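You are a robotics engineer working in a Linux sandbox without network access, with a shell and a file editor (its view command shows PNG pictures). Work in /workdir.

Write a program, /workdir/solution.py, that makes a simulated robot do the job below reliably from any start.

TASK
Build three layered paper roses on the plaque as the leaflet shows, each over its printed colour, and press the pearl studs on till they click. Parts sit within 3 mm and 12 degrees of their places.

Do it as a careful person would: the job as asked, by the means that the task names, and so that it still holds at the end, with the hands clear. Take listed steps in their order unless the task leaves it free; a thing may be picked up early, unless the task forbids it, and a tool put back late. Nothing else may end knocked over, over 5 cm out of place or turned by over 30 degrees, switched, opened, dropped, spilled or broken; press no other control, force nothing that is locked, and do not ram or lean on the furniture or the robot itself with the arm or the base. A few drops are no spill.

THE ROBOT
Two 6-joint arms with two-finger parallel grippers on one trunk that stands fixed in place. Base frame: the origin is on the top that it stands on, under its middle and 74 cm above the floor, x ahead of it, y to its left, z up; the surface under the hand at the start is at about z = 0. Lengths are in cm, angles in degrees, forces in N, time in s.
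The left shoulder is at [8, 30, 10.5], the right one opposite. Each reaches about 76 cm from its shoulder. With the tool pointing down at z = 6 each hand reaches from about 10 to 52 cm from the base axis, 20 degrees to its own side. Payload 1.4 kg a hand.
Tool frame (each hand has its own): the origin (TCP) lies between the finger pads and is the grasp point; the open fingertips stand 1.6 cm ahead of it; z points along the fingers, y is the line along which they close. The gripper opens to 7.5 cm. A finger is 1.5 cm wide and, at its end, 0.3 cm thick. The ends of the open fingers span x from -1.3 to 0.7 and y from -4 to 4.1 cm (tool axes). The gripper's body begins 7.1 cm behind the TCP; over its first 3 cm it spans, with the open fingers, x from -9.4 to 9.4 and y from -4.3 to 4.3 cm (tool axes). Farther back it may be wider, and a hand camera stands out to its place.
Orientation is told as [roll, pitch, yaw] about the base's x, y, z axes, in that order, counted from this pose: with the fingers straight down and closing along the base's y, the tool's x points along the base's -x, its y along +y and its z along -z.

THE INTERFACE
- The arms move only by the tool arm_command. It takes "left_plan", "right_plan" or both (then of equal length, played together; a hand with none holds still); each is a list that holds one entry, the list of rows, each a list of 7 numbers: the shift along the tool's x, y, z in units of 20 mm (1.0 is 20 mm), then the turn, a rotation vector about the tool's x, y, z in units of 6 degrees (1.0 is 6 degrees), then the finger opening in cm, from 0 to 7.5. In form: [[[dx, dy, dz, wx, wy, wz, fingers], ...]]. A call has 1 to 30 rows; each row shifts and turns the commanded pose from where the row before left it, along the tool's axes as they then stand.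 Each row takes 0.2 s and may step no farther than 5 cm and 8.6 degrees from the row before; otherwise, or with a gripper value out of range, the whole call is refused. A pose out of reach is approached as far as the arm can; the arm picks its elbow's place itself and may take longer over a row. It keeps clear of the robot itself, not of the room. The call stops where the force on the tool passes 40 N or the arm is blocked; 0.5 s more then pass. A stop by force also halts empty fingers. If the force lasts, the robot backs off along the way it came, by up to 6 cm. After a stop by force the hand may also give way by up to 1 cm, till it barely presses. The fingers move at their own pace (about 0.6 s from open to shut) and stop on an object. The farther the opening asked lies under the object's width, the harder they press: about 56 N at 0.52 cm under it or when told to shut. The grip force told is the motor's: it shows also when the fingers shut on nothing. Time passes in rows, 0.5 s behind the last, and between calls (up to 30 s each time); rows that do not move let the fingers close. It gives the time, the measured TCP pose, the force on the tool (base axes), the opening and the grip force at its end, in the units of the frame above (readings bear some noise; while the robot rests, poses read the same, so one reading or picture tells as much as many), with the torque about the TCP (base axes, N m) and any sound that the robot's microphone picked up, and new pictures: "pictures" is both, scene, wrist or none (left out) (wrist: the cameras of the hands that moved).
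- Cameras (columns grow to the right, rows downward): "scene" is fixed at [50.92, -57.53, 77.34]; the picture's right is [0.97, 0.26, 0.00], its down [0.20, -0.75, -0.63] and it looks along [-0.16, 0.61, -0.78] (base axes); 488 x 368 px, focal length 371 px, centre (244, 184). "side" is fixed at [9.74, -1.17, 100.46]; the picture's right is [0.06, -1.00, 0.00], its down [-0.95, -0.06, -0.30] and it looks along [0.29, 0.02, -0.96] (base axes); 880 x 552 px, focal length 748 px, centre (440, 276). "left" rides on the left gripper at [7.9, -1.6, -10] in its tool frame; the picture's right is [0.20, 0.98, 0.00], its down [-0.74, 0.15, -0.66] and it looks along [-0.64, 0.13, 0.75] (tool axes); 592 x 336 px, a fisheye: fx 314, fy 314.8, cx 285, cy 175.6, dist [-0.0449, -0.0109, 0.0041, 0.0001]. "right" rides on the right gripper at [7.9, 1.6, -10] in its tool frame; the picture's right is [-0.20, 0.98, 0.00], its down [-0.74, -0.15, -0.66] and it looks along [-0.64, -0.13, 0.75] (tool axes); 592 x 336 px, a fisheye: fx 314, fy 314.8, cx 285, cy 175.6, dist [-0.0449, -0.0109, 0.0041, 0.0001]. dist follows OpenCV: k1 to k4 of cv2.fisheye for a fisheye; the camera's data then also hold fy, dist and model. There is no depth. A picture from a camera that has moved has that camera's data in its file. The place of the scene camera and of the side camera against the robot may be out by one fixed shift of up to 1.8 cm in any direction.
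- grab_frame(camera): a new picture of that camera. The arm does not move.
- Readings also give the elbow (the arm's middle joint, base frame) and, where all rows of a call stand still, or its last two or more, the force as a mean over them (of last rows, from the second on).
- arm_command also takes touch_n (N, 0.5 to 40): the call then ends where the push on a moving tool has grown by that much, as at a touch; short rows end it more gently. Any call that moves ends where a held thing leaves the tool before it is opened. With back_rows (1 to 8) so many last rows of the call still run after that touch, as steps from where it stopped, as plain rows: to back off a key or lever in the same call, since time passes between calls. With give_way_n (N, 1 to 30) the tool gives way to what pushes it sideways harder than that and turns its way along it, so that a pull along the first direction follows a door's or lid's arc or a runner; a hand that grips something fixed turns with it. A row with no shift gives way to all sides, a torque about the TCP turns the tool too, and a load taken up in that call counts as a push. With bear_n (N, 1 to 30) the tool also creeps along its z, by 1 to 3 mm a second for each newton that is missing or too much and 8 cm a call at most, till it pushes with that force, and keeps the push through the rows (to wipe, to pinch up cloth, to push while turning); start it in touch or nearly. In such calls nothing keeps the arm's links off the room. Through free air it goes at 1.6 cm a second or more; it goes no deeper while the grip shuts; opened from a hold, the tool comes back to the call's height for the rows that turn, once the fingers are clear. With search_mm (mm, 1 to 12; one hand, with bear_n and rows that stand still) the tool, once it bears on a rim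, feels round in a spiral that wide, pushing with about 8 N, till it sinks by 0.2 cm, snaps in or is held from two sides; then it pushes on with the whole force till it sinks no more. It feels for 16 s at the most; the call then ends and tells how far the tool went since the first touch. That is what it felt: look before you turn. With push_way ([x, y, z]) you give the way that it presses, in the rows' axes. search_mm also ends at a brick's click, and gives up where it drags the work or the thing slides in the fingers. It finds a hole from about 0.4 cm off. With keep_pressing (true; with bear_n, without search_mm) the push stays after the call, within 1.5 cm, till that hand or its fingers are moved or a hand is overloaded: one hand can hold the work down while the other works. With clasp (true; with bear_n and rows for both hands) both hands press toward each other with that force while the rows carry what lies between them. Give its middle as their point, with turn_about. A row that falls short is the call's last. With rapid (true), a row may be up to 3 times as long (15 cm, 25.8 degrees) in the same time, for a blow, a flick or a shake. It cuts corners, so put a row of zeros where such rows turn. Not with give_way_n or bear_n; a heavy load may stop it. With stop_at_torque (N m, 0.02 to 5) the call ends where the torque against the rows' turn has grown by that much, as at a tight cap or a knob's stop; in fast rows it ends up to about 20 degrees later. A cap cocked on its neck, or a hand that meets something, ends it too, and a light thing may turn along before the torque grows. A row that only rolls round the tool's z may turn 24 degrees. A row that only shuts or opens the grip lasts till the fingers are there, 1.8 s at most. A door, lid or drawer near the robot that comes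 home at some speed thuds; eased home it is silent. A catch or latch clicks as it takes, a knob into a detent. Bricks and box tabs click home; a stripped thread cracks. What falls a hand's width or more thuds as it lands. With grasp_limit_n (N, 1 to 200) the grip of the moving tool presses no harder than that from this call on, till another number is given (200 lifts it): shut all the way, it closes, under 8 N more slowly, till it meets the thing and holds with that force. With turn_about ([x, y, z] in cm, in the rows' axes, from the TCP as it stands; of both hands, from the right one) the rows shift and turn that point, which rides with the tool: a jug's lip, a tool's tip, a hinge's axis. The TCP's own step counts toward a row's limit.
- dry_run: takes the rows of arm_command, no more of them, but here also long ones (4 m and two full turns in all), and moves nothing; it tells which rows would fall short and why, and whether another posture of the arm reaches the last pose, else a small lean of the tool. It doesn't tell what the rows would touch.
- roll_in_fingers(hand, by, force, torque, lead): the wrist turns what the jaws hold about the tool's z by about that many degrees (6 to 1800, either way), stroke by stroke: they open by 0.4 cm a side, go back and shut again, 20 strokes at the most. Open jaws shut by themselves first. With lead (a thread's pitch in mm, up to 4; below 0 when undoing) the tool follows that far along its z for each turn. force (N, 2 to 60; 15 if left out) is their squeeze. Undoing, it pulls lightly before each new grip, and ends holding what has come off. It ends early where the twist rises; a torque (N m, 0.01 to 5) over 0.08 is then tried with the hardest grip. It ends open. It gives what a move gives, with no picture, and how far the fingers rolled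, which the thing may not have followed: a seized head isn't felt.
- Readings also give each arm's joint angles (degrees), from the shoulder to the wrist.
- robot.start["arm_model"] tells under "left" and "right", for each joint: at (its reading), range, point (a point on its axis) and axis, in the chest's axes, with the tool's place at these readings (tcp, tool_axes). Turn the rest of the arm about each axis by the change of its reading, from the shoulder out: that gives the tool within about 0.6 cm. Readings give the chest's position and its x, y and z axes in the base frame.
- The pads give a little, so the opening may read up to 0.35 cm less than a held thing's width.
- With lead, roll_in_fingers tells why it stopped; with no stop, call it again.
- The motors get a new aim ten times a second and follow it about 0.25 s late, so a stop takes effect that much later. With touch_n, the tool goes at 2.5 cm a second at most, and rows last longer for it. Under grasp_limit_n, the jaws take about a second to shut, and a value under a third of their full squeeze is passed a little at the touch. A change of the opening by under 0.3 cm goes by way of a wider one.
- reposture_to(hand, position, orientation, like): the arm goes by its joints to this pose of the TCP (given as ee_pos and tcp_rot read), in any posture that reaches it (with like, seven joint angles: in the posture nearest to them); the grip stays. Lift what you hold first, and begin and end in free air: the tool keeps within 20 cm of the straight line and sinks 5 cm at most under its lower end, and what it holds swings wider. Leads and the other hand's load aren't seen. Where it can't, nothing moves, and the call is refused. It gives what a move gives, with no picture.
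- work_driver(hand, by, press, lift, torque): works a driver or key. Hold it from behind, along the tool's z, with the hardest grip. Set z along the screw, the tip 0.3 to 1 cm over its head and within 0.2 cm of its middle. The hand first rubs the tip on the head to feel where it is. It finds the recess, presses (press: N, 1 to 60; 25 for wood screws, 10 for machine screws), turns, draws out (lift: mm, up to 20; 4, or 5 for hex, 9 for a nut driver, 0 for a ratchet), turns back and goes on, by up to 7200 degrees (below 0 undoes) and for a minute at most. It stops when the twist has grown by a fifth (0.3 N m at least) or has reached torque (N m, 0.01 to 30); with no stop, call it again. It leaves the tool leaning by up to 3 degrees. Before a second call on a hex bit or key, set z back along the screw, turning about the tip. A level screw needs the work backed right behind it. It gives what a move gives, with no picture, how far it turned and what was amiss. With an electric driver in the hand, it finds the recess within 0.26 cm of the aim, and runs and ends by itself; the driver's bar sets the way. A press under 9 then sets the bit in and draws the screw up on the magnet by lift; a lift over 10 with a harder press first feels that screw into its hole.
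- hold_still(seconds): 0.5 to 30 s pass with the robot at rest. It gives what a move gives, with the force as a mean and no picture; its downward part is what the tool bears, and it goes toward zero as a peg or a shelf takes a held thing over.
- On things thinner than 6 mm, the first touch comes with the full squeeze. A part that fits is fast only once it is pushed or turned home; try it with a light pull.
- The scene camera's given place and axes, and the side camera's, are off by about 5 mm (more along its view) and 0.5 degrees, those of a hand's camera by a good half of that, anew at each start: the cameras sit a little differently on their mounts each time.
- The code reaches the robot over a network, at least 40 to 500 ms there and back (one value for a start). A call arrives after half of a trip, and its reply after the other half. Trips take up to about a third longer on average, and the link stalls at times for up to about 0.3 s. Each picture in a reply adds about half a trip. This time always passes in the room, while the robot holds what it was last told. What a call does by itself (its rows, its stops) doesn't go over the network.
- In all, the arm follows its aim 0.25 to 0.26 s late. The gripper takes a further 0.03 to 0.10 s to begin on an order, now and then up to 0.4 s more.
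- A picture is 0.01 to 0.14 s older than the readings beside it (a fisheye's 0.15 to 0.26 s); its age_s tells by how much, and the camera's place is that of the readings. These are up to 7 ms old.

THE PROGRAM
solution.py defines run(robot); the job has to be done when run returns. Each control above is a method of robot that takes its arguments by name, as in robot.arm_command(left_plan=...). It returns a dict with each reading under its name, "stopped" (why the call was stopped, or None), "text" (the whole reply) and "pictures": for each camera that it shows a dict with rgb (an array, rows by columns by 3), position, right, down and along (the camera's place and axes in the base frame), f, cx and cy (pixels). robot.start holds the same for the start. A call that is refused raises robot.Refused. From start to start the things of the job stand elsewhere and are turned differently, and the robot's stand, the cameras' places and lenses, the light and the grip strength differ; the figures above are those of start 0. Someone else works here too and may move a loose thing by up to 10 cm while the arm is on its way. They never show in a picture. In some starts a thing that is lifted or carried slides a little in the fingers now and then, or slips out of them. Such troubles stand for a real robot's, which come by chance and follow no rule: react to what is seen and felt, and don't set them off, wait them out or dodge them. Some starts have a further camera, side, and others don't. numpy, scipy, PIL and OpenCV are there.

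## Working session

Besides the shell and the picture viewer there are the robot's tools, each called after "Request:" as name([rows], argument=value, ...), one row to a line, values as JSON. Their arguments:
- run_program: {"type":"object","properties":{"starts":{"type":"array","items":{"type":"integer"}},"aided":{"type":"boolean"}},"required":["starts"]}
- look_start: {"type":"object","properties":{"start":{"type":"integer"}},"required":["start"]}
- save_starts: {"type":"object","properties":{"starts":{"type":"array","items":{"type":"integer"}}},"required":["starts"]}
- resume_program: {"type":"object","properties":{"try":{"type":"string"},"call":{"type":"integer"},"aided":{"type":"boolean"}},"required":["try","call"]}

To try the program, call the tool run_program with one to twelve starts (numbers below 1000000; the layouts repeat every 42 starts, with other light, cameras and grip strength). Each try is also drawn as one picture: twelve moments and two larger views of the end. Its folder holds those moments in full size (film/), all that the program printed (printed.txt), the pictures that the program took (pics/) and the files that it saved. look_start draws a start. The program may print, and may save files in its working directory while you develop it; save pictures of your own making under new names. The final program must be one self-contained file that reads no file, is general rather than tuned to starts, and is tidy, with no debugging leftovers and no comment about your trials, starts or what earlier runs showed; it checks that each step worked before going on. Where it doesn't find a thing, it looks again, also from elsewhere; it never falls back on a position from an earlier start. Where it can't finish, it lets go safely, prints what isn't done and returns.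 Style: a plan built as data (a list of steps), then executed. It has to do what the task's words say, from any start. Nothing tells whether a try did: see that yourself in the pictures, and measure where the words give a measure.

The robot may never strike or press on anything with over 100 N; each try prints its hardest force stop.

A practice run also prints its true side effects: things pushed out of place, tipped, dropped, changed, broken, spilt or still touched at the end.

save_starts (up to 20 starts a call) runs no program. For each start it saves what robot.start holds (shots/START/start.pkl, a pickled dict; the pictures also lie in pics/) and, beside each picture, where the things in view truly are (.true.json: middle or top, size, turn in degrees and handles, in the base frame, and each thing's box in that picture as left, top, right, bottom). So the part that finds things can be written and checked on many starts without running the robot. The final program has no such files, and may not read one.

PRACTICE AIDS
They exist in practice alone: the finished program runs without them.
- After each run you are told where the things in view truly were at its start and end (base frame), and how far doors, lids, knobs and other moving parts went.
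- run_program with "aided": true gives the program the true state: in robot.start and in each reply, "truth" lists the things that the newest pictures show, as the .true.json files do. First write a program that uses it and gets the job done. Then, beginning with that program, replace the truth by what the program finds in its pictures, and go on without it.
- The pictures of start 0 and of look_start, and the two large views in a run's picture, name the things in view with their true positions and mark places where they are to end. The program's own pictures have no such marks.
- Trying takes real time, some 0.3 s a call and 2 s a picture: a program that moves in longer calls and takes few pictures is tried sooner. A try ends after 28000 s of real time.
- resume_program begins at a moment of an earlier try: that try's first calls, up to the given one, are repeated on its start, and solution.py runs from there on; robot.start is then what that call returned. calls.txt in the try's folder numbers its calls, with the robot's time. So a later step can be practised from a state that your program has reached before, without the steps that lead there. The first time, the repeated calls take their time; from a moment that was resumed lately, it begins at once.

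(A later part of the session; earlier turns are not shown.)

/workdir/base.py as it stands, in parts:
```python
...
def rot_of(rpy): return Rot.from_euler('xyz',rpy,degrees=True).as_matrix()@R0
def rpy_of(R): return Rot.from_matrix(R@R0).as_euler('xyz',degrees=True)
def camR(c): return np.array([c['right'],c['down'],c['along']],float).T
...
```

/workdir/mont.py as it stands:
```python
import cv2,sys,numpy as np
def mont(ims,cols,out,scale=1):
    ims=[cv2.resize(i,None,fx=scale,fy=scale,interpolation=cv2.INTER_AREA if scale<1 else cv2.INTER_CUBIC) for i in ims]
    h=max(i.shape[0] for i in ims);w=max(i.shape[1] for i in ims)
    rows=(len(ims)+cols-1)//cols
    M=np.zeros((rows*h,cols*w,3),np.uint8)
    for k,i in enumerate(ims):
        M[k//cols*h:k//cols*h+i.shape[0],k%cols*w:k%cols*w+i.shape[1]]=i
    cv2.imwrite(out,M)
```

Request:
run_program(starts=[0], aided=true)

```text
start 0: the program ran to its end; ended at 171 s after 159 calls; force stops 0; side effects: none; picture: runs/005_start0/film.png
truly, at the start (base frame, cm): rose plaque middle [37.6, 10.8, 2.0], turned -14.0 degrees; paper leaf pair middle [28.2, 27.6, 0.8], turned 4.0 degrees; large pink petal layer middle [37.7, 39.2, 1.2], turned -80.0 degrees; medium pink petal layer middle [49.9, -27.3, 1.2], turned -95.0 degrees; small pink petal layer middle [43.6, -2.5, 0.6], turned 124.0 degrees; paper leaf pair middle [37.5, 28.3, 0.8], turned 4.0 degrees; large yellow petal layer middle [46.0, 35.0, 1.2], turned 167.0 degrees; medium yellow petal layer middle [40.7, -22.7, 1.2], turned -125.0 degrees; small yellow petal layer middle [50.2, -4.2, 0.6], turned 95.0 degrees; paper leaf pair middle [46.9, 28.9, 0.8], turned 4.0 degrees; large purple petal layer middle [20.2, 35.1, 1.0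], turned 148.0 degrees; medium purple petal layer middle [14.8, -0.6, 0.8], turned -128.0 degrees; small purple petal layer middle [57.9, -23.3, 0.6], turned 126.0 degrees; pearl stud middle [17.2, 11.0, 0.7], turned 103.0 degrees; pearl stud middle [40.4, -33.4, 0.7], turned 51.0 degrees; pearl stud middle [44.3, -34.3, 0.7], turned 125.0 degrees
truly, at the end (base frame, cm): rose plaque middle [37.6, 10.8, 2.0], turned -14.0 degrees; paper leaf pair middle [28.2, 27.6, 0.8], turned 4.0 degrees; large pink petal layer middle [37.7, 39.2, 1.2], turned -80.0 degrees; medium pink petal layer middle [49.9, -27.3, 1.2], turned -95.0 degrees; small pink petal layer middle [43.6, -2.5, 0.6], turned 124.0 degrees; paper leaf pair middle [37.5, 28.3, 0.8], turned 4.0 degrees; large yellow petal layer middle [46.0, 35.0, 1.2], turned 167.0 degrees; medium yellow petal layer middle [40.7, -22.7, 1.2], turned -125.0 degrees; small yellow petal layer middle [50.2, -4.2, 0.6], turned 95.0 degrees; paper leaf pair middle [46.9, 28.9, 0.8], turned 4.0 degrees; large purple petal layer middle [20.2, 35.1, 1.0], turned 148.0 degrees; medium purple petal layer middle [14.8, -0.6, 0.8], turned -128.0 degrees; small purple petal layer middle [57.9, -23.3, 0.6], turned 126.0 degrees; pearl stud middle [17.2, 11.0, 0.7], turned 103.0 degrees; pearl stud middle [40.4, -33.4, 0.7], turned 51.0 degrees; pearl stud middle [44.3, -34.3, 0.7], turned 125.0 degrees
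ase axes)', 'left hand would fall short': 'row 1 (row 1: joint 4 at its end (1 is at the shoulder); short by 13.6 cm and 0.0 degrees; no clear posture reaches the last pose from here; it does with the tool turned by [-21.0, -21.0, 0.0] degrees about the base axes)', 'truth': [{'name': 'rose plaque', 'centre': [37.6, 10.8, 2.0], 'size': [25.0, 13.0, 4.1], 'yaw': -14.0, 'tilt': 0, 'foot_top_z': [0.0, 4.1]}, {'name': 'paper leaf pair', 'centre': [28.2, 27.6, 0.8], 'size': [7.2, 2.3, 0.8], 'yaw': 4.0, 'tilt': 0, 'foot_top_z': [0.4, 1.2]}, {'name': 'large pink petal layer', 'centre': [37.7, 39.2, 1.2], 'size': [5.6, 5.6, 1.7], 'yaw': -80.0, 'tilt': 0, 'foot_top_z': [0.4, 2.1]}, {'name': 'medium pink petal layer', 'centre': [49.9, -27.3, 1.2], 'size': [4.3, 4.3, 1.6], 'yaw': -95.0, 'tilt': 0, 'foot_top_z': [0.4, 2.0]}, {'name': 'small pink petal layer', 'centre': [43.6, -2.5, 0.6], 'size': [3.1, 3.1, 1.3], 'yaw': 124.0, 'tilt': 0, 'foot_top_z': [0.0, 1.3]}, {'name': 'paper leaf pair', 'centre': [37.5, 28.3, 0.8], 'size': [7.2, 2.3, 0.8], 'yaw': 4.0, 'tilt': 0, 'foot_top_z': [0.4, 1.2]}, {'name': 'large yellow petal layer', 'centre': [46.0, 35.0, 1.2], 'size': [5.6, 5.6, 1.7], 'yaw': 167.0, 'tilt': 0, 'foot_top_z': [0.4, 2.1]}, {'name': 'medium yellow petal layer', 'centre': [40.7, -22.7, 1.2], 'size': [4.3, 4.3, 1.6], 'yaw': -125.0, 'tilt': 0, 'foot_top_z': [0.4, 2.0]}, {'name': 'small yellow petal layer', 'centre': [50.2, -4.2, 0.6], 'size': [3.1, 3.1, 1.3], 'yaw': 95.0, 'tilt': 0, 'foot_top_z': [0.0, 1.3]}, {'name': 'paper leaf pair', 'centre': [46.9, 28.9, 0.8], 'size': [7.2, 2.3, 0.8], 'yaw': 4.0, 'tilt': 0, 'foot_top_z': [0.4, 1.2]}, {'name': 'large purple petal layer', 'centre': [20.2, 35.1, 1.0], 'size': [5.6, 5.6, 1.7], 'yaw': 148.0, 'tilt': 12, 'foot_top_z': [-0.7, 2.6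]}, {'name': 'medium purple petal layer', 'centre': [14.8, -0.6, 0.8], 'size': [4.3, 4.3, 1.6], 'yaw': -128.0, 'tilt': 0, 'foot_top_z': [0.0, 1.6]}, {'name': 'small purple petal layer', 'centre': [57.9, -23.3, 0.6], 'size': [3.1, 3.1, 1.3], 'yaw': 126.0, 'tilt': 0, 'foot_top_z': [0.0, 1.3]}, {'name': 'pearl stud', 'centre': [17.2, 11.0, 0.7], 'size': [1.4, 1.4, 1.4], 'yaw': 103.0, 'tilt': 0, 'foot_top_z': [0.0, 1.5]}, {'name': 'pearl stud', 'centre': [40.4, -33.4, 0.7], 'size': [1.4, 1.4, 1.4], 'yaw': 51.0, 'tilt': 0, 'foot_top_z': [0.0, 1.5]}, {'name': 'pearl stud', 'centre': [44.3, -34.3, 0.7], 'size': [1.4, 1.4, 1.4], 'yaw': 125.0, 'tilt': 0, 'foot_top_z': [0.0, 1.5]}], 'pictures': {}}
```

```bash
cd /workdir; cat >> base.py <<'E'
IDX=[0,1,3,4,5,6]
class Kin:
    def __init__(s,m,chest=(0,0,10.5)):
        s.at=np.radians(np.array(m['at'])[IDX]);s.rng=np.radians(np.array(m['range'])[IDX])
        s.pt=np.array(m['point'])[IDX]+chest;s.ax=np.array(m['axis'])[IDX];s.ax/=np.linalg.norm(s.ax,axis=1)[:,None]
        s.tcp=np.array(m['tcp'])+chest;s.R=Rot.from_matrix(np.array(m['tool_axes']).T).as_matrix()
    def fk(s,q):
        R=np.eye(3);t=np.zeros(3);A=[];P=[]
        for j in range(6):
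            A.append(R@s.ax[j]);P.append(R@s.pt[j]+t)
            Rj=cv2.Rodrigues(s.ax[j]*(q[j]-s.at[j]))[0]
            t=t+R@(s.pt[j]-Rj@s.pt[j]);R=R@Rj
        p=R@s.tcp+t;A=np.array(A);P=np.array(P)
        return p,R@s.R,np.r_[np.cross(A,p-P).T,A.T]
    def ik(s,p,R,q):
        q=np.array(q,float)
        for _ in range(30):
            a,B,J=s.fk(q);e=np.r_[p-a,Rot.from_matrix(R@B.T).as_rotvec()]
            d=np.linalg.solve(J,e);q+=d*min(1,.4/abs(d).max())
            if abs(d).max()<1e-6:break
        return q
E
python3 -c "
from base import *
np.set_printoptions(precision=2,suppress=True,linewidth=200,floatmode='fixed',sign=' ')
LOG,m=pickle.load(open('runs/005_start0/log.pkl','rb'))
K=Kin(m['left'])
for i,(cp,cR,r,k) in enumerate(LOG):
    q=np.radians(np.array(r['left_joint angles'])[IDX]);p=np.array(r['left_ee_pos']);R=rot_of(r['left_tcp_rot'])
    qm=K.ik(p,R,q);qc=K.ik(cp,cR,q);J=K.fk(qm)[2]
    tau=J.T@np.r_[np.array(r['left_force'])/100,r['left_wrist_torque']]
    if i<50 and i%2==0 or i>126 or i%4==0: print(i,cp,p-cp,np.degrees(qm),np.degrees(qc-qm),tau[:5])
"; grep -v '^left t' runs/005_start0/printed.txt | grep -v '^left_\|^right_\|^chest' | cut -c1-200 | uniq -c | head -20
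```

```text
0 [ 39.99  29.12  11.63] [ 0.01 -0.03  0.00] [  0.74  24.81  76.19  78.68  88.71   1.24] [-0.05  0.08 -0.09  0.12 -0.00 -0.05] [ 0.08  0.16  0.04 -0.09 -0.04]
2 [ 36.00  10.00   9.00] [-0.93  0.49  0.37] [ 29.89  27.13  78.27  75.69  88.85  28.39] [ 0.28  1.33 -1.41 -1.00  1.15  1.78] [-0.10  1.25  2.88  2.01  0.22]
4 [ 36.00  10.00   9.00] [-0.87  0.40  0.39] [ 29.96  27.15  78.14  75.65  89.02  29.16] [ 0.21  1.30 -1.29 -0.95  0.98  1.01] [-0.32  0.86  2.50  1.91  0.20]
6 [ 36.00  10.00   9.00] [-0.84  0.39  0.40] [ 29.97  27.14  78.12  75.60  89.07  29.17] [ 0.20  1.31 -1.27 -0.90  0.93  1.00] [ 0.05  0.92  2.57  1.96  0.11]
8 [ 36.20  10.00   9.00] [-0.97  0.40  0.41] [ 29.87  27.22  77.97  75.61  88.98  29.07] [ 0.15  1.65 -1.75 -0.70  1.02  0.95] [ 0.43  0.75  2.34  1.87 -0.16]
10 [ 36.40  10.00   9.00] [-0.88  0.24  0.41] [ 29.86  27.79  77.10  75.70  88.99  29.16] [ 0.02  1.51 -1.52 -0.57  1.01  0.72] [ 0.17  1.14  2.81  2.04  0.03]
12 [ 36.60  10.00   9.00] [-0.87  0.17  0.41] [ 29.80  28.09  76.62  75.66  89.00  29.10] [-0.06  1.64 -1.69 -0.31  1.00  0.64] [ 0.66  0.98  2.87  2.20 -0.20]
14 [ 36.80  10.00   9.00] [-0.92  0.14  0.41] [ 29.76  28.25  76.33  75.60  89.10  29.16] [-0.16  1.91 -2.06 -0.03  0.90  0.44] [ 0.21  1.03  2.74  2.03  0.02]
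16 [ 37.00  10.00   9.00] [-0.81 -0.02  0.46] [ 29.72  28.73  75.44  75.65  89.07  29.13] [-0.27  1.86 -1.84  0.15  0.93  0.33] [ 0.57  1.25  3.25  2.40 -0.13]
18 [ 36.80  10.00   9.00] [-0.55 -0.03  0.45] [ 29.69  28.88  75.25  75.70  89.07  29.10] [-0.10  1.28 -0.98 -0.13  0.93  0.50] [ 0.06  0.62  2.06  1.67  0.03]
20 [ 36.60  10.00   9.00] [-0.39 -0.10  0.46] [ 29.83  28.78  75.35  75.60  89.12  29.24] [-0.09  0.94 -0.42 -0.26  0.88  0.50] [-0.02 -0.07  0.55  0.67 -0.03]
22 [ 36.40  10.00   9.00] [-0.20 -0.11  0.46] [ 29.86  28.79  75.35  75.61  89.12  29.17] [ 0.02  0.51  0.23 -0.48  0.88  0.72] [-0.06 -0.27 -0.19  0.03 -0.06]
24 [ 36.20  10.00   9.00] [-0.05 -0.16  0.43] [ 29.96  28.74  75.48  75.51  89.12  29.26] [ 0.07  0.13  0.73 -0.60  0.88  0.76] [-0.11 -0.96 -1.66 -0.92 -0.14]
26 [ 36.00  10.00   9.00] [-0.16  0.02  0.11] [ 29.94  28.79  76.27  75.56  89.08  29.24] [ 0.23 -0.34  0.58 -0.87  0.92  0.93] [-0.14 -0.92 -1.92 -1.18 -0.14]
28 [ 35.80  10.00   9.00] [-0.03  0.03  0.04] [ 29.98  28.77  76.49  75.51  89.11  29.38] [ 0.33 -0.73  0.99 -1.02  0.89  0.93] [-0.46 -0.60 -1.58 -1.07  0.01]
30 [ 35.60  10.00   9.00] [-0.12  0.13 -0.23] [ 30.05  28.63  77.41  75.31  89.12  29.65] [ 0.41 -1.01  0.69 -1.02  0.88  0.82] [-0.91 -0.84 -2.19 -1.49  0.18]
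32 [ 35.40  10.00   9.00] [-0.13  0.21 -0.45] [ 30.09  28.57  78.08  75.14  89.10  29.68] [ 0.51 -1.37  0.63 -1.05  0.90  0.93] [-0.46 -1.09 -2.50 -1.62 -0.02]
34 [ 35.20  10.00   9.00] [-0.17  0.28 -0.74] [ 30.18  28.38  79.08  74.68  89.12  29.86] [ 0.57 -1.59  0.23 -0.79  0.89  0.90] [-0.71 -0.89 -2.87 -2.10  0.12]
36 [ 35.00  10.00   9.00] [-0.14  0.17 -0.68] [ 30.44  28.16  79.29  74.70  89.11  30.12] [ 0.46 -1.77  0.63 -1.00  0.90  0.78] [-0.80 -0.52 -2.63 -2.14  0.16]
38 [ 35.20  10.00   9.00] [-0.35  0.18 -0.68] [ 30.44  28.12  79.34  74.68  89.11  30.12] [ 0.32 -1.33 -0.02 -0.79  0.90  0.64] [-0.39 -0.24 -1.68 -1.42 -0.01]
40 [ 35.40  10.00   9.00] [-0.55  0.18 -0.68] [ 30.44  28.12  79.34  74.68  89.11  30.12] [ 0.17 -0.92 -0.63 -0.60  0.90  0.49] [-0.44  0.27 -0.55 -0.70  0.14]
42 [ 35.60  10.00   9.00] [-0.73  0.20 -0.67] [ 30.40  28.14  79.29  74.72  89.11  30.08] [ 0.06 -0.52 -1.19 -0.43  0.89  0.38] [-0.29  0.86  0.89  0.29  0.16]
44 [ 35.80  10.00   9.00] [-0.83  0.17 -0.59] [ 30.36  28.13  79.07  74.71  89.12  30.14] [-0.05 -0.10 -1.59 -0.22  0.88  0.17] [-0.46  1.36  1.69  0.68  0.31]
46 [ 36.00  10.00   9.00] [-0.73  0.06 -0.34] [ 30.29  28.18  78.31  74.76  89.16  30.09] [-0.13  0.27 -1.46 -0.06  0.84  0.08] [-0.21  1.34  2.05  1.06  0.16]
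48 [ 36.00  10.20   9.00] [-0.66 -0.09 -0.33] [ 30.19  28.16  78.29  74.71  89.21  30.08] [-0.27  0.05 -1.08 -0.13  0.79 -0.16] [ 0.19  0.95  1.76  1.10 -0.04]
52 [ 36.00  10.60   9.00] [-0.57 -0.38 -0.28] [ 29.95  28.05  78.32  74.65  89.18  30.05] [-0.53 -0.32 -0.39 -0.31  0.82 -0.63] [ 0.35  0.21  0.03 -0.09 -0.27]
56 [ 36.00  11.00   9.00] [-0.41 -0.59 -0.29] [ 29.56  28.13  78.23  74.67  89.18  29.96] [-0.66 -0.87  0.39 -0.55  0.82 -1.05] [ 0.25 -0.68 -1.93 -1.36 -0.38]
60 [ 36.00  10.60   9.00] [-0.42 -0.17 -0.29] [ 29.55  28.09  78.30  74.65  89.18  29.94] [-0.13 -0.36 -0.37 -0.30  0.82 -0.53] [ 0.11  0.19 -0.35 -0.48 -0.17]
64 [ 36.00  10.20   9.00] [-0.51  0.08 -0.28] [ 29.83  28.11  78.24  74.68  89.18  29.93] [ 0.09  0.10 -1.03 -0.10  0.82 -0.01] [-0.12  0.72  0.79  0.24  0.05]
68 [ 36.00   9.80   9.00] [-0.58  0.34 -0.25] [ 30.09  28.05  78.24  74.65  89.23  30.09] [ 0.33  0.65 -1.76  0.17  0.77  0.33] [-0.12  0.99  1.97  1.23  0.14]
72 [ 36.00   9.40   9.00] [-0.32  0.32  0.11] [ 30.44  28.14  77.14  74.72  89.20  30.15] [ 0.47  1.05 -1.41  0.36  0.81  0.77] [ 0.28  1.41  2.93  1.89  0.01]
76 [ 36.00   9.00   9.00] [-0.20  0.33  0.33] [ 30.86  28.19  76.47  74.67  89.24  30.47] [ 0.53  1.52 -1.51  0.67  0.76  0.93] [ 0.09  1.14  2.65  1.84  0.11]
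80 [ 36.00   9.40   9.00] [-0.14 -0.08  0.37] [ 30.85  28.24  76.29  74.71  89.29  30.46] [ 0.06  0.96 -0.56  0.36  0.71  0.45] [ 0.10  0.41  0.78  0.50 -0.07]
84 [ 36.00   9.80   9.00] [-0.04 -0.32  0.34] [ 30.55  28.22  76.38  74.63  89.29  30.46] [-0.14  0.48  0.10  0.19  0.71 -0.04] [ 0.21 -0.15 -0.02  0.11 -0.16]
88 [ 36.00  10.00   9.20] [-0.05 -0.47  0.16] [ 30.51  28.28  76.27  74.83  89.33  30.42] [-0.35  0.17  0.15  0.32  0.67 -0.25] [ 0.30 -0.20 -0.12  0.03 -0.27]
92 [ 36.00  10.00   9.60] [-0.08 -0.41 -0.21] [ 30.44  28.23  76.29  74.94  89.28  30.35] [-0.27  0.20 -0.77  1.11  0.73 -0.18] [ 0.35  0.72  1.33  0.76 -0.16]
96 [ 36.00  10.00  10.00] [-0.24 -0.32 -0.56] [ 30.48  28.19  76.29  75.40  89.38  30.49] [-0.31  0.25 -1.68  1.56  0.62 -0.32] [ 0.02  0.92  1.68  0.93  0.04]
100 [ 36.00  10.00   9.60] [-0.17 -0.35 -0.14] [ 30.45  28.23  76.16  75.34  89.35  30.46] [-0.28  0.20 -0.64  0.71  0.65 -0.29] [-0.09 -0.12  0.12  0.19 -0.02]
104 [ 36.00  10.00   9.20] [-0.13 -0.35  0.24] [ 30.41  28.18  76.27  75.15  89.31  30.41] [-0.24  0.27  0.14 -0.00  0.69 -0.24] [ 0.36 -0.24 -0.50 -0.32 -0.24]
108 [ 36.00  10.00   8.80] [-0.28 -0.25  0.42] [ 30.42  28.25  76.72  75.12  89.37  30.42] [-0.25  0.21  0.56 -0.87  0.63 -0.25] [ 0.12 -0.83 -1.30 -0.63 -0.24]
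112 [ 36.00  10.00   8.40] [-0.32 -0.18  0.38] [ 30.37  28.26  77.73  74.24  89.40  30.38] [-0.21  0.25  0.40 -0.88  0.60 -0.21] [ 0.22 -0.75 -1.16 -0.52 -0.26]
116 [ 36.00  10.00   8.00] [-0.21 -0.26  0.56] [ 30.38  28.24  78.21  73.42  89.38  30.39] [-0.22  0.32  0.75 -0.94  0.62 -0.22] [ 0.08 -0.87 -1.47 -0.76 -0.23]
120 [ 36.00  10.00   8.40] [-0.25 -0.24  0.13] [ 30.40  28.27  78.24  73.49  89.42  30.41] [-0.24  0.23 -0.11 -0.13  0.58 -0.24] [-0.15  0.11  0.24  0.18 -0.07]
124 [ 36.00  10.00   8.80] [-0.25 -0.19 -0.26] [ 30.31  28.29  78.21  73.59  89.37  30.41] [-0.14  0.18 -0.93  0.66  0.63 -0.24] [ 0.07  0.30  0.40  0.16 -0.08]
127 [ 37.00  10.00   9.00] [-0.21 -0.53  0.30] [ 29.98  28.70  75.59  73.75  89.42  30.37] [-0.52  1.90 -1.99  2.06  0.59 -0.91] [ 0.60  0.79  2.81  2.23 -0.26]
128 [ 37.00  10.00   9.00] [-0.23 -0.47  0.22] [ 29.93  28.96  75.42  74.01  89.44  30.32] [-0.47  1.64 -1.82  1.79  0.57 -0.86] [ 0.52  1.19  2.69  1.84 -0.20]
129 [ 36.00  10.00   9.00] [ 0.61 -0.50  0.11] [ 30.08  28.90  75.79  73.93  89.42  30.38] [ 0.09 -0.45  1.06  0.77  0.58 -0.21] [-0.04 -0.72 -1.49 -1.02 -0.17]
130 [ 36.00  10.00   9.00] [ 0.59 -0.49  0.09] [ 30.08  28.84  75.92  73.86  89.42  30.38] [ 0.09 -0.39  0.93  0.84  0.58 -0.21] [ 0.16 -0.68 -1.60 -1.17 -0.22]
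131 [ 35.00  10.00   9.00] [ 0.50 -0.02 -0.84] [ 30.31  28.71  78.61  73.85  89.43  30.40] [ 0.60 -2.33  1.30 -0.15  0.57  0.51] [-0.70 -0.56 -2.62 -2.20  0.11]
132 [ 35.00  10.00   9.00] [ 0.45  0.01 -0.81] [ 30.31  28.57  78.76  73.85  89.43  30.40] [ 0.60 -2.18  1.15 -0.14  0.57  0.51] [-0.63 -0.62 -2.56 -2.07  0.11]
133 [ 36.00  10.00   9.00] [-0.26  0.01 -0.59] [ 30.09  28.67  78.04  74.03  89.46  30.39] [ 0.08 -0.21 -1.18  0.67  0.54 -0.22] [ 0.27  0.88  1.56  0.92 -0.11]
134 [ 36.00  10.00   9.00] [-0.22 -0.02 -0.57] [ 30.09  28.65  77.99  73.95  89.43  30.29] [ 0.08 -0.20 -1.14  0.75  0.58 -0.12] [ 0.16  1.34  1.85  0.81 -0.00]
135 [ 36.00  11.00   9.00] [ 0.03 -0.64 -0.55] [ 29.43  28.60  78.00  73.90  89.48  29.93] [-0.52 -1.34  0.62  0.21  0.52 -1.02] [ 0.02 -0.43 -1.75 -1.47 -0.25]
136 [ 36.00  11.00   9.00] [ 0.04 -0.60 -0.55] [ 29.38  28.59  78.03  73.90  89.48  29.78] [-0.47 -1.33  0.60  0.22  0.52 -0.87] [ 0.13 -0.10 -1.72 -1.69 -0.17]
137 [ 36.00  10.00   9.00] [-0.12  0.20 -0.53] [ 29.74  28.60  77.99  74.01  89.43  29.95] [ 0.42 -0.14 -1.13  0.68  0.57  0.22] [-0.09  0.58  1.07  0.61  0.09]
138 [ 36.00  10.00   9.00] [-0.12  0.18 -0.52] [ 29.77  28.62  77.93  74.05  89.43  29.97] [ 0.40 -0.17 -1.08  0.65  0.57  0.20] [-0.29  1.10  1.36  0.52  0.20]
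139 [ 36.00   9.00   9.00] [-0.11  0.27 -0.12] [ 30.96  28.60  76.87  73.95  89.41  30.37] [ 0.44  1.11 -1.91  1.38  0.59  1.03] [ 0.05  1.11  2.17  1.34  0.14]
140 [ 36.00   9.00   9.00] [-0.10  0.24 -0.11] [ 30.98  28.65  76.77  74.00  89.41  30.49] [ 0.41  1.06 -1.82  1.34  0.59  0.91] [-0.04  1.28  2.50  1.54  0.17]
141 [ 36.00  10.00   9.00] [ 0.05 -0.58 -0.09] [ 30.64  28.62  76.76  73.96  89.46  30.45] [-0.48 -0.17  0.09  0.74  0.54 -0.28] [-0.26 -0.35 -0.82 -0.60  0.01]
142 [ 36.00  10.00   9.00] [ 0.05 -0.56 -0.09] [ 30.62  28.59  76.80  73.95  89.46  30.42] [-0.45 -0.14  0.06  0.75  0.54 -0.25] [ 0.30 -0.48 -1.02 -0.75 -0.27]
143 [ 36.00  10.00  10.00] [-0.34 -0.33 -0.74] [ 30.61  28.53  76.26  75.58  89.44  30.41] [-0.44 -0.09 -1.65  1.38  0.56 -0.24] [ 0.24  1.14  1.92  1.02 -0.03]
144 [ 36.00  10.00  10.00] [-0.28 -0.36 -0.64] [ 30.62  28.60  75.91  75.78  89.49  30.43] [-0.46 -0.16 -1.30  1.18  0.51 -0.26] [ 0.51  1.28  1.69  0.66 -0.12]
145 [ 36.00  10.00   9.00] [-0.21 -0.40  0.32] [ 30.63  28.57  76.01  75.48  89.51  30.43] [-0.46 -0.11  0.85 -0.79  0.50 -0.26] [-0.13 -0.08 -0.18 -0.11  0.00]
146 [ 36.00  10.00   9.00] [-0.20 -0.40  0.32] [ 30.58  28.54  76.05  75.42  89.42  30.39] [-0.42 -0.08  0.80 -0.72  0.58 -0.22] [ 0.49 -0.40 -0.58 -0.28 -0.35]
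147 [ 36.00  10.00   8.00] [-0.36 -0.32  0.70] [ 30.63  28.65  77.36  74.49  89.48  30.43] [-0.46 -0.09  1.60 -2.01  0.53 -0.26] [ 0.16 -0.83 -1.45 -0.75 -0.24]
148 [ 36.00  10.00   8.00] [-0.27 -0.36  0.66] [ 30.60  28.53  77.59  74.03  89.45  30.40] [-0.43  0.04  1.37 -1.55  0.55 -0.24] [ 0.11 -1.21 -1.45 -0.46 -0.26]
149 [ 36.00  10.00   9.00] [-0.31 -0.33 -0.28] [ 30.59  28.63  77.33  74.41  89.44  30.39] [-0.42 -0.17 -0.48  0.29  0.56 -0.22] [ 0.31  0.85  0.73  0.06 -0.14]
150 [ 36.00  10.00   9.00] [-0.31 -0.33 -0.27] [ 30.59  28.63  77.31  74.43  89.44  30.39] [-0.42 -0.17 -0.46  0.27  0.56 -0.22] [-0.00  0.84  0.90  0.26  0.03]
151 [ 36.00  10.00   7.00] [-0.25 -0.35  0.53] [ 30.59  28.63  79.99  71.44  89.51  30.49] [-0.42  0.14  0.95 -1.14  0.50 -0.32] [ 0.08 -0.98 -1.44 -0.64 -0.23]
152 [ 36.00  10.00   7.00] [-0.23 -0.34  0.51] [ 30.54  28.52  80.17  71.23  89.47  30.45] [-0.38  0.24  0.76 -0.92  0.53 -0.28] [ 0.07 -0.47 -0.94 -0.48 -0.15]
153 [ 36.00  10.00   9.00] [-0.27 -0.29 -0.88] [ 30.54  28.55  78.78  72.87  89.54  30.44] [-0.37 -0.09 -1.93  1.83  0.46 -0.27] [ 0.81  1.03  1.42  0.56 -0.34]
154 [ 36.00  10.00   9.00] [-0.27 -0.28 -0.84] [ 30.51  28.62  78.60  73.06  89.49  30.41] [-0.34 -0.16 -1.75  1.64  0.51 -0.24] [ 0.28  1.30  2.02  0.99 -0.01]
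155 [ 36.00  10.00   7.00] [-0.24 -0.35  1.11] [ 30.52  28.58  78.75  72.76  89.37  30.43] [-0.35  0.18  2.18 -2.46  0.63 -0.26] [ 0.14  0.37  0.08 -0.19 -0.08]
156 [ 36.00  10.00   7.00] [-0.24 -0.35  1.12] [ 30.52  28.58  78.73  72.78  89.37  30.43] [-0.35  0.18  2.20 -2.48  0.63 -0.26] [-0.21  0.03  0.10  0.07  0.05]
      2 ["left joints allow a turn about the tool's z of: [120.0, -120.0]"]
     34 ["left joints allow a turn about the tool's z of: [150.0, -90.0]"]
      1 ["left joints allow a turn about the tool's z of: [150.0, -80.0]"]
     35 ["left joints allow a turn about the tool's z of: [150.0, -90.0]"]
      9 ["left joints allow a turn about the tool's z of: [150.0, -80.0]"]
     58 ["left joints allow a turn about the tool's z of: [150.0, -90.0]"]
      2 ["left joints allow a turn about the tool's z of: [150.0, -80.0]"]
     10 ["left joints allow a turn about the tool's z of: [150.0, -90.0]"]
      1 clock: 156.6
      4 ["left joints allow a turn about the tool's z of: [150.0, -90.0]"]
      1 ["left joints allow a turn about the tool's z of: [150.0, -90.0]", "stopped in row 8 (left hand): the force on the tool changed by as much as was asked; the commanded pose now lies on the row's line, 
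      1 clock: 168.7
      1 left joints allow a turn about the tool's z of: [150.0, -90.0]
      1 stopped in row 8 (left hand): the force on the tool changed by as much as was asked; the commanded pose now lies on the row's line, as far along as the tool got
      1 ["left joints allow a turn about the tool's z of: [150.0, -90.0]"]
      1 {'stopped': None, 'text': 'left hand would fall short: row 1 (row 1: joint 4 at its end (1 is at the shoulder); short by 13.6 cm and 0.0 degrees; no clear posture reaches the last pose from here; it d
```

```bash
cd /workdir && cat > arm2.py <<'E'
np.set_printoptions(precision=2,suppress=True,linewidth=200,floatmode='fixed',sign=' ')
LOG=[]
def rv(R): return Rot.from_matrix(R).as_rotvec()
class Arm2:
    def __init__(s,robot,name):
        s.robot=robot;s.name=name;s.K=Kin(robot.start['arm_model'][name]);s.take(robot.start)
        s.cp=s.p.copy();s.cR=s.R.copy();s.qc=s.q.copy();s.grip=7.5
        s.up=np.radians([.45,1.5,.6,1.5,.9,.85]);s.dn=np.radians([.45,1.5,1.5,.9,.9,.85])
    def take(s,r):
        s.r=r;s.p=np.array(r[s.name+'_ee_pos']);s.R=rot_of(r[s.name+'_tcp_rot'])
        s.q=s.K.ik(s.p,s.R,np.radians(np.array(r[s.name+'_joint angles'])[IDX]));s.w=r[s.name+'_grip_width']
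    def play(s,Q,g=None,**kw):
        s.grip=s.grip if g is None else g
        rows=[]
        for q in Q:
            q=np.clip(q,s.K.rng[:,0]+.01,s.K.rng[:,1]-.01)
            p,R,_=s.K.fk(q)
            rows.append([float(v) for v in [*(s.cR.T@(p-s.cp)/2),*(np.degrees(rv(s.cR.T@R))/6),s.grip]]);s.cp,s.cR,s.qc=p,R,q
        for i in range(0,len(rows),30):
            q0=s.q
            r=s.robot.arm_command(**{s.name+'_plan':[rows[i:i+30]]},**(kw if i+30>=len(rows) else {}))
            s.take(r);LOG.append(dict(arm=s.name,q0=q0,Q=np.array(Q[i:i+30]),q=s.q,r=r))
            ex=[l for l in r['text'].split('\n') if not l.startswith(('left_','right_','chest','clock','pictures')) and 'joints allow' not in l]
            if ex: print(ex)
        return r
    def joints(s,q,g=None,**kw):
        n=1
        while True:
            Q=[s.qc+(q-s.qc)*k/n for k in range(n+1)];F=[s.K.fk(x) for x in Q]
            m=max(max(np.linalg.norm(a[0]-b[0])/4,np.linalg.norm(rv(a[1].T@b[1]))/.14) for a,b in zip(F,F[1:]))
            if m<=1:break
            n=int(np.ceil(n*m))
        return s.play(Q[1:]+[q],g,**kw)
    def go(s,p,R,g=None,**kw):
        return s.joints(s.K.ik(np.array(p,float),R,s.q),g,**kw)
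    def look(s):
        r=s.robot.grab_frame(camera=s.name);LOG.append(dict(arm=s.name,q=s.q,look=r,r=s.r));return r['pictures'][s.name]
    def settle(s,p,R,tol=.03,n=10,hold=3,verbose=True):
        qt=s.K.ik(np.array(p,float),R,s.q)
        for i in range(n):
            e=qt-s.q
            if np.linalg.norm(s.p-p)<tol and abs(e).max()<.01:break
            act=abs(e)>np.radians([.03,.03,.03,.06,.08,.2])
            mid=qt+(s.up-s.dn)/2*.5
            pulse=np.where(act,qt+np.where(e>0,s.up,-s.dn),mid)
            s.play([pulse]*hold+[mid])
            e2=qt-s.q
            s.up+=np.where(act&(e>0),.7*e2,0);s.dn-=np.where(act&(e<0),.7*e2,0)
            if verbose:print(i,s.p-p,np.degrees(e2),np.degrees(np.where(act,pulse-qt,0)))
E
cat > e3.py <<'E'
def down_view(arm,pos,yaw):
    c=arm.robot.start['pictures'][arm.name];R=rot_of(arm.robot.start[arm.name+'_tcp_rot'])
    Rc=R.T@camR(c);tc=R.T@(c['position']-np.array(arm.robot.start[arm.name+'_ee_pos']))
    Rw=Rot.from_euler('z',yaw,degrees=True).as_matrix()@np.diag([1,-1,-1.])
    Rt=Rot.from_matrix(Rw@Rc.T).as_matrix();return np.array(pos)-Rt@tc,Rt
def run(robot):
    L=Arm2(robot,'left')
    rng=np.random.default_rng(0)
    for pos,yaw in [((37.6,10.8,19),-14),((31,12,18),-14),((43,10,19),-14),((37.5,28.3,16.5),0),((37.7,39.2,17),10)]:
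        L.go(*down_view(L,pos,yaw));print(np.degrees(L.q),L.p);L.look()
    L.go([36,20,10],rot_of([0,0,0]))
    for k in range(12):
        p=np.array([37,11,7.5])+rng.uniform(-1,1,3)*[6,3,.5];R=rot_of([rng.uniform(-5,5),rng.uniform(-15,5),rng.uniform(-110,50)])
        L.go(p,R);print('target',p,L.p-p);L.settle(p,R,n=6,hold=3 if k%2 else 5);L.look()
    r=robot.reposture_to(hand='left',position=list(map(float,L.p)),orientation=list(map(float,rpy_of(L.R))));print(L.r['clock'],L.p,r['text'])
    pickle.dump((LOG,robot.start),open('log.pkl','wb'))
E
cat base.py arm2.py e3.py > solution.py
```

```text
(no output)
```

Request:
run_program(starts=[0], aided=true)

```text
start 0: the program ran to its end; ended at 179 s after 105 calls; force stops 0; side effects: none; picture: runs/006_start0/film.png
truly, at the start (base frame, cm): rose plaque middle [37.6, 10.8, 2.0], turned -14.0 degrees; paper leaf pair middle [28.2, 27.6, 0.8], turned 4.0 degrees; large pink petal layer middle [37.7, 39.2, 1.2], turned -80.0 degrees; medium pink petal layer middle [49.9, -27.3, 1.2], turned -95.0 degrees; small pink petal layer middle [43.6, -2.5, 0.6], turned 124.0 degrees; paper leaf pair middle [37.5, 28.3, 0.8], turned 4.0 degrees; large yellow petal layer middle [46.0, 35.0, 1.2], turned 167.0 degrees; medium yellow petal layer middle [40.7, -22.7, 1.2], turned -125.0 degrees; small yellow petal layer middle [50.2, -4.2, 0.6], turned 95.0 degrees; paper leaf pair middle [46.9, 28.9, 0.8], turned 4.0 degrees; large purple petal layer middle [20.2, 35.1, 1.0], turned 148.0 degrees; medium purple petal layer middle [14.8, -0.6, 0.8], turned -128.0 degrees; small purple petal layer middle [57.9, -23.3, 0.6], turned 126.0 degrees; pearl stud middle [17.2, 11.0, 0.7], turned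 103.0 degrees; pearl stud middle [40.4, -33.4, 0.7], turned 51.0 degrees; pearl stud middle [44.3, -34.3, 0.7], turned 125.0 degrees
truly, at the end (base frame, cm): rose plaque middle [34.5, 23.4, 2.0], turned -1.0 degrees; paper leaf pair middle [27.3, 37.2, 0.8], turned 1.0 degrees; large pink petal layer middle [37.5, 48.2, 1.2], turned -83.0 degrees; medium pink petal layer middle [49.9, -27.3, 1.2], turned -95.0 degrees; small pink petal layer middle [43.6, -2.5, 0.6], turned 124.0 degrees; paper leaf pair middle [36.7, 37.3, 0.8], turned 0.0 degrees; large yellow petal layer middle [45.5, 43.4, 1.2], turned 163.0 degrees; medium yellow petal layer middle [40.7, -22.7, 1.2], turned -125.0 degrees; small yellow petal layer middle [50.2, -4.2, 0.6], turned 95.0 degrees; paper leaf pair middle [46.1, 37.4, 0.8], turned 0.0 degrees; large purple petal layer middle [20.1, 35.2, 1.0], turned 153.0 degrees; medium purple petal layer middle [14.8, -0.6, 0.8], turned -128.0 degrees; small purple petal layer middle [57.9, -23.3, 0.6], turned 126.0 degrees; pearl stud middle [17.2, 11.0, 0.7], turned 103.0 degrees; pearl stud middle [40.4, -33.4, 0.7], turned 51.0 degrees; pearl stud middle [44.3, -34.3, 0.7], turned 125.0 degrees
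50  1.62 -1.43 -1.39 -1.36 -0.99]
1 [ 0.11 -0.11  0.07] [-0.01 -0.15  0.35 -0.04  0.05  0.08] [-0.53 -1.52  0.72  0.00  0.00  0.00]
2 [-0.01 -0.08 -0.01] [-0.10 -0.13  0.15 -0.08  0.04  0.03] [ 0.00 -1.63  0.96  0.00  0.00  0.00]
3 [ 0.05 -0.02 -0.03] [ 0.04 -0.17  0.15 -0.03  0.04 -0.03] [-0.54 -1.72  1.07 -1.41  0.00  0.00]
4 [-0.00  0.04 -0.09] [ 0.08 -0.10 -0.06  0.02  0.09  0.03] [ 0.76 -1.83  1.18  0.00  0.00  0.00]
5 [ 0.03 -0.05 -0.00] [-0.04 -0.08  0.10  0.02 -0.01 -0.02] [ 0.82 -1.91 -1.16  0.00  1.31  0.00]
target [ 35.85   9.19   7.09] [-0.53 -0.42  0.26]
0 [-0.18  0.21 -0.10] [ 0.09  0.08 -0.36 -0.22 -0.01  0.17] [-0.52  1.48 -1.09  1.45  1.30  1.02]
1 [ 0.13 -0.07 -0.15] [ 0.02 -0.04 -0.28  0.68  0.07  0.27] [ 0.79  1.54 -1.34 -1.43  0.00  0.00]
2 [ 0.04 -0.03 -0.01] [-0.03 -0.05  0.04  0.09 -0.01  0.19] [ 0.00 -1.96 -1.54  1.30  0.00  1.14]
3 [-0.21  0.18 -0.01] [ 0.02  0.12 -0.21 -0.41 -0.01  0.20] [-0.45 -1.99  1.13  1.36  0.00  0.00]
4 [-0.07  0.04 -0.05] [-0.02 -0.19  0.14 -0.31  0.02  0.17] [ 0.00  1.51 -1.51 -0.95  0.00  0.00]
5 [-0.02  0.07 -0.11] [ 0.05 -0.05 -0.19  0.10  0.00  0.16] [ 0.00 -1.91  0.98 -1.17  0.00  0.00]
target [ 33.39  13.65   7.37] [ 0.15  0.24 -0.48]
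0 [ 0.03  0.04  0.23] [ 0.10  0.12  0.39 -0.47  0.05  0.04] [-0.44 -1.94  0.85 -1.10 -1.33  1.27]
1 [-0.16  0.13 -0.18] [ 0.08  0.12 -0.55  0.16 -0.01  0.02] [ 0.81  1.37  1.13 -1.43  0.00  0.00]
2 [-0.15  0.12 -0.17] [ 0.08  0.10 -0.50  0.13 -0.01  0.01] [ 0.86  1.46 -1.41  1.07  0.00  0.00]
3 [ 0.19 -0.07  0.07] [ 0.02 -0.23  0.45 -0.05 -0.00 -0.03] [ 0.92  1.53 -1.76  1.16  0.00  0.00]
4 [ 0.18 -0.05  0.24] [ 0.02  0.20  0.33  0.00 -0.04 -0.01] [ 0.00 -1.86  0.74  0.00  0.00  0.00]
5 [-0.10  0.09 -0.16] [ 0.09 -0.14 -0.19 -0.07  0.03  0.01] [ 0.00  1.37  0.98  0.00  0.00  0.00]
177.4 [ 33.29  13.74   7.21] clock: 178.9
left_ee_pos: [33.27, 13.71, 7.21]
left_tcp_rot: [-3.6, -2.2, 38.4]
left_force: [-0.3, 0.3, 0.0]
left_wrist_torque: [0.0, 0.0, -0.01]
left_grip_width: 7.49
left_gripper_force: 0.1
left_joint angles: [23.9, 11.1, 0.0, 104.2, 60.4, 90.3, 62.2]
left_elbow: [12.49, 27.11, 36.39]
right_ee_pos: [40.02, -29.19, 12.25]
right_tcp_rot: [1.1, 0.2, -0.4]
right_force: [0.2, 0.5, -0.2]
right_wrist_torque: [-0.04, 0.01, -0.01]
right_grip_width: 7.49
right_gripper_force: 0.1
right_joint angles: [0.7, 25.4, 0.0, 74.0, 80.8, 88.9, 1.0]
right_elbow: [19.29, -29.79, 34.3]
chest position: [0.01, -0.02, 10.5]
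chest axes: [[1.0, 0.0, 0.0], [0.0, 1.0, 0.0], [0.0, 0.0, 1.0]]
```

```bash
cd /workdir; d=$(ls -d runs/* | tail -1); head -62 $d/printed.txt | cut -c1-200; python3 -c "
from mont import *
import glob
F=sorted(glob.glob('$d/pics/*.png'));F=[f for f in F if '/000_' not in f];print(F)
mont([cv2.imread(f) for f in F[:6]],2,'tmp/a.png',1.2)
"
```

```text
[ 49.10  44.84  72.94  85.79 121.22 -57.40] [ 37.86  11.24   6.00]
[ 55.74  38.97  89.38  84.28 120.56 -52.97] [ 31.57  12.86   5.17]
[ 45.28  56.76  50.05  86.32 123.23 -62.00] [ 44.98   8.22   5.42]
[ 27.64  29.83 101.93  66.26 124.90 -66.38] [ 38.47  27.48   4.29]
[ 10.81  26.57 106.26  61.60 123.39 -76.50] [ 38.00  36.85   3.78]
target [ 38.64   9.62   7.04] [-0.62  1.20  0.27]
0 [-0.07  0.40 -0.01] [ 0.43  0.05 -0.08 -0.51 -0.13  0.29] [ 0.45  1.50 -1.50 -0.90 -0.90  0.85]
1 [ 0.09  0.06  0.05] [ 0.08 -0.20  0.42 -0.32 -0.11  0.13] [ 0.75  1.53 -1.56 -1.26 -0.99  1.06]
2 [ 0.09 -0.15  0.05] [-0.16 -0.06  0.20  0.16 -0.01  0.08] [ 0.81 -1.50  0.60 -1.48 -1.07  0.00]
3 [ 0.01  0.02  0.04] [ 0.01 -0.14  0.30 -0.30 -0.03  0.16] [-0.45 -1.54  0.74  1.50  0.00  0.00]
4 [-0.10  0.00 -0.09] [-0.10 -0.07 -0.09 -0.07 -0.08  0.15] [ 0.00 -1.64  0.95 -1.37  0.00  0.00]
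5 [ 0.03 -0.06 -0.05] [-0.12 -0.04 -0.03  0.20 -0.10  0.13] [-0.44 -1.69 -1.26 -1.42  0.00  0.00]
target [ 38.28  12.38   7.54] [-0.35  0.26 -0.82]
0 [-0.21 -0.03 -0.01] [-0.03  0.35 -0.42  0.05  0.45  0.08] [ 0.70 -1.71  0.89 -1.28  0.90 -0.85]
1 [ 0.02 -0.02  0.02] [ 0.08  0.06 -0.01  0.06  0.20  0.11] [ 0.00  1.40 -1.29  0.00  1.21  0.00]
2 [-0.04  0.01  0.07] [-0.05  0.07  0.05 -0.18 -0.06  0.09] [ 0.68  1.44  0.00  1.29  1.36  0.00]
3 [ 0.02  0.00  0.03] [ 0.02  0.03  0.02  0.01  0.01  0.06] [-0.52  1.49  0.59 -1.24  0.00  0.00]
4 [ 0.02  0.01 -0.03] [ 0.01 -0.09  0.03 -0.01 -0.06  0.05] [ 0.00  1.51  0.00  0.00  0.00  0.00]
5 [ 0.00 -0.02 -0.02] [-0.05 -0.07  0.03 -0.03 -0.06  0.09] [ 0.00 -1.47  0.60  0.00  0.00  0.00]
target [ 41.29   8.20   7.73] [ 0.03  0.11  0.51]
0 [ 0.12 -0.12  0.26] [-0.06  0.57 -0.25  0.55 -0.04 -0.13] [-0.51  1.45 -1.29  1.16 -1.08  1.15]
1 [ 0.03  0.04 -0.03] [ 0.05 -0.07  0.06 -0.02 -0.04 -0.01] [-0.55  1.85 -1.47  1.54  0.00  0.00]
2 [-0.13  0.08 -0.18] [-0.02 -0.02 -0.47  0.04 -0.09 -0.09] [ 0.64 -1.52  0.63  0.00  0.00  0.00]
3 [-0.07  0.01 -0.15] [-0.04 -0.05 -0.30  0.11 -0.02 -0.01] [ 0.00  0.00 -1.43  0.00 -1.10  0.00]
4 [-0.11 -0.01 -0.14] [-0.12 -0.13 -0.15 -0.06 -0.10 -0.08] [-0.51 -1.54 -1.64  1.53  0.00  0.00]
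5 [-0.01 -0.08 -0.16] [-0.11  0.04 -0.43  0.45 -0.05 -0.08] [-0.60 -1.63 -1.74 -1.24 -1.11  0.00]
target [ 34.60  10.54   7.03] [-0.33  0.23 -0.37]
0 [ 0.09 -0.05  0.14] [ 0.02 -0.38  0.84 -0.66  0.03  0.06] [ 0.63 -1.60  0.30 -0.92  1.31  1.06]
1 [ 0.06  0.04  0.04] [ 0.16 -0.21  0.36 -0.31  0.12  0.11] [ 0.00 -1.86  0.89 -1.38  0.00  0.00]
2 [ 0.09  0.01 -0.01] [ 0.11 -0.14  0.17 -0.01  0.04  0.06] [ 0.64 -2.01  1.14 -1.60  1.33  0.00]
3 [-0.09  0.12 -0.13] [ 0.15 -0.10 -0.21 -0.07  0.11  0.09] [ 0.72 -2.10  1.26  0.00  0.00  0.00]
4 [ 0.23 -0.22  0.36] [-0.12  0.46  0.30  0.35  0.00  0.05] [ 0.82 -2.17 -2.04 -1.61  1.36  0.00]
5 [-0.48  0.26 -0.29] [-0.02  0.49 -1.43  0.30 -0.00  0.03] [-0.68  1.80  1.11  1.48  0.00  0.00]
target [ 38.38  10.30   8.00] [-0.19  0.09  0.03]
0 [-0.14  0.01 -0.39] [-0.22 -0.20 -0.64  0.35 -0.32 -0.26] [ 0.74  2.14 -1.83  1.69  1.36  1.10]
1 [ 0.13 -0.04  0.52] [ 0.02  0.61  0.35 -0.10 -0.06 -0.00] [-0.69 -1.85 -2.28  1.93 -1.15 -0.80]
2 [ 0.18 -0.04  0.06] [ 0.06 -0.09  0.34  0.08 -0.03  0.04] [ 0.00  2.00  0.11 -1.37  0.00  0.00]
3 [-0.15  0.15 -0.01] [ 0.03  0.02 -0.14 -0.36 -0.10 -0.01] [ 0.58 -1.42  0.34  1.86  0.00  0.00]
4 [ 0.37 -0.12  0.45] [ 0.12  0.01  1.16 -0.25  0.03  0.11] [ 0.00  0.00 -2.03 -1.31 -1.19  0.00]
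5 [ 0.20 -0.08  0.26] [ 0.05 -0.04  0.74 -0.24  0.02  0.03] [ 0.60  0.00  0.25 -1.49  0.00  0.00]
target [ 39.26  10.33   7.14] [-0.02  0.68 -0.87]
0 [ 0.08 -0.09 -0.32] [-0.05 -0.45 -0.04  0.40 -0.05 -0.21] [ 0.64 -1.40  0.77 -1.66 -1.17 -0.80]
1 [-0.02  0.07 -0.16] [ 0.02 -0.19 -0.10  0.02 -0.13 -0.13] [-0.68 -1.72 -1.22  1.61  0.00 -0.94]
2 [ 0.08 -0.09 -0.02] [-0.06 -0.15  0.21  0.08 -0.04 -0.12] [ 0.00 -1.85 -1.29  0.00 -1.20  0.00]
3 [-0.03  0.05 -0.01] [ 0.03 -0.21  0.28 -0.39 -0.04 -0.12] [-0.66 -1.96  0.74  1.62  0.00  0.00]
4 [-0.08  0.06  0.04] [-0.04  0.19 -0.21 -0.03 -0.13 -0.10] [ 0.00 -2.10  0.94 -1.38  0.00  0.00]
5 [-0.07  0.10 -0.24] [ 0.13 -0.20 -0.25  0.05  0.15 -0.02] [-0.64  1.94 -1.14  0.00 -1.23  0.00]
target [ 36.83  13.34   7.93] [ 0.67 -0.26 -0.81]
0 [ 0.21 -0.11 -0.07] [-0.12 -0.15  0.08  0.47 -0.25  0.17] [-0.56 -1.97  0.79  1.35 -1.12 -1.03]
1 [ 0.03  0.03 -0.19] [ 0.03 -0.11 -0.30  0.34 -0.04  0.23] [-0.64 -2.07  0.85  1.68 -1.30  0.00]
2 [-0.20  0.07 -0.03] [-0.10 -0.01 -0.12 -0.36 -0.06  0.02] [ 0.00 -2.15 -1.32  1.92  0.00  0.92]
3 [ 0.07  0.11 -0.04] [ 0.18  0.05 -0.17  0.20 -0.09 -0.03] [-0.62  0.00 -1.40 -1.40  0.00  0.00]
4 [ 0.02  0.10 -0.20] [ 0.22 -0.56  0.27 -0.30  0.11 -0.06] [ 0.60  1.80 -1.53  1.66 -1.33  0.00]
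5 [-0.03 -0.05  0.28] [-0.06  0.40  0.09 -0.15  0.04 -0.07] [ 0.76 -2.16  0.64 -1.25  1.14  0.00]
target [ 38.13  10.03   7.39] [-0.78  0.79  0.52]
0 [-0.17  0.02 -0.10] [ 0.03  0.09 -0.37  0.04  0.34  0.13] [ 0.72  1.41 -1.34 -1.36  1.17  0.93]
1 [ 0.08  0.11  0.04] [ 0.12 -0.03  0.13 -0.11 -0.18  0.12] [ 0.00  1.48 -1.60  0.00  1.41  0.00]
2 [ 0.03  0.06  0.04] [ 0.05  0.04  0.02 -0.04 -0.08  0.16] [ 0.73 -1.87  0.71 -1.33 -1.25  0.00]
3 [-0.03 -0.02  0.03] [-0.00  0.04  0.01 -0.05  0.13  0.11] [ 0.77  1.45  0.00  0.00 -1.31  0.00]
4 [-0.03 -0.01  0.02] [-0.03  0.01  0.03 -0.08  0.04  0.08] [ 0.00  1.48  0.00  0.00  1.28  0.00]
5 [-0.00  0.05  0.04] [ 0.11  0.07 -0.02 -0.04  0.15  0.22] [ 0.00  0.00  0.00 -1.36  0.00  0.00]
target [ 32.01  13.00   7.79] [ 0.84 -0.04 -0.50]
['runs/006_start0/pics/002_left.png', 'runs/006_start0/pics/005_left.png', 'runs/006_start0/pics/007_left.png', 'runs/006_start0/pics/010_left.png', 'runs/006_start0/pics/012_left.png', 'runs/006_start0/pics/024_left.png', 'runs/006_start0/pics/034_left.png', 'runs/006_start0/pics/045_left.png', 'runs/006_start0/pics/055_left.png', 'runs/006_start0/pics/065_left.png', 'runs/006_start0/pics/075_left.png', 'runs/006_start0/pics/085_left.png', 'runs/006_start0/pics/095_left.png', 'runs/006_start0/pics/101_left.png', 'runs/006_start0/pics/111_left.png', 'runs/006_start0/pics/121_left.png', 'runs/006_start0/pics/130_left.png']
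```

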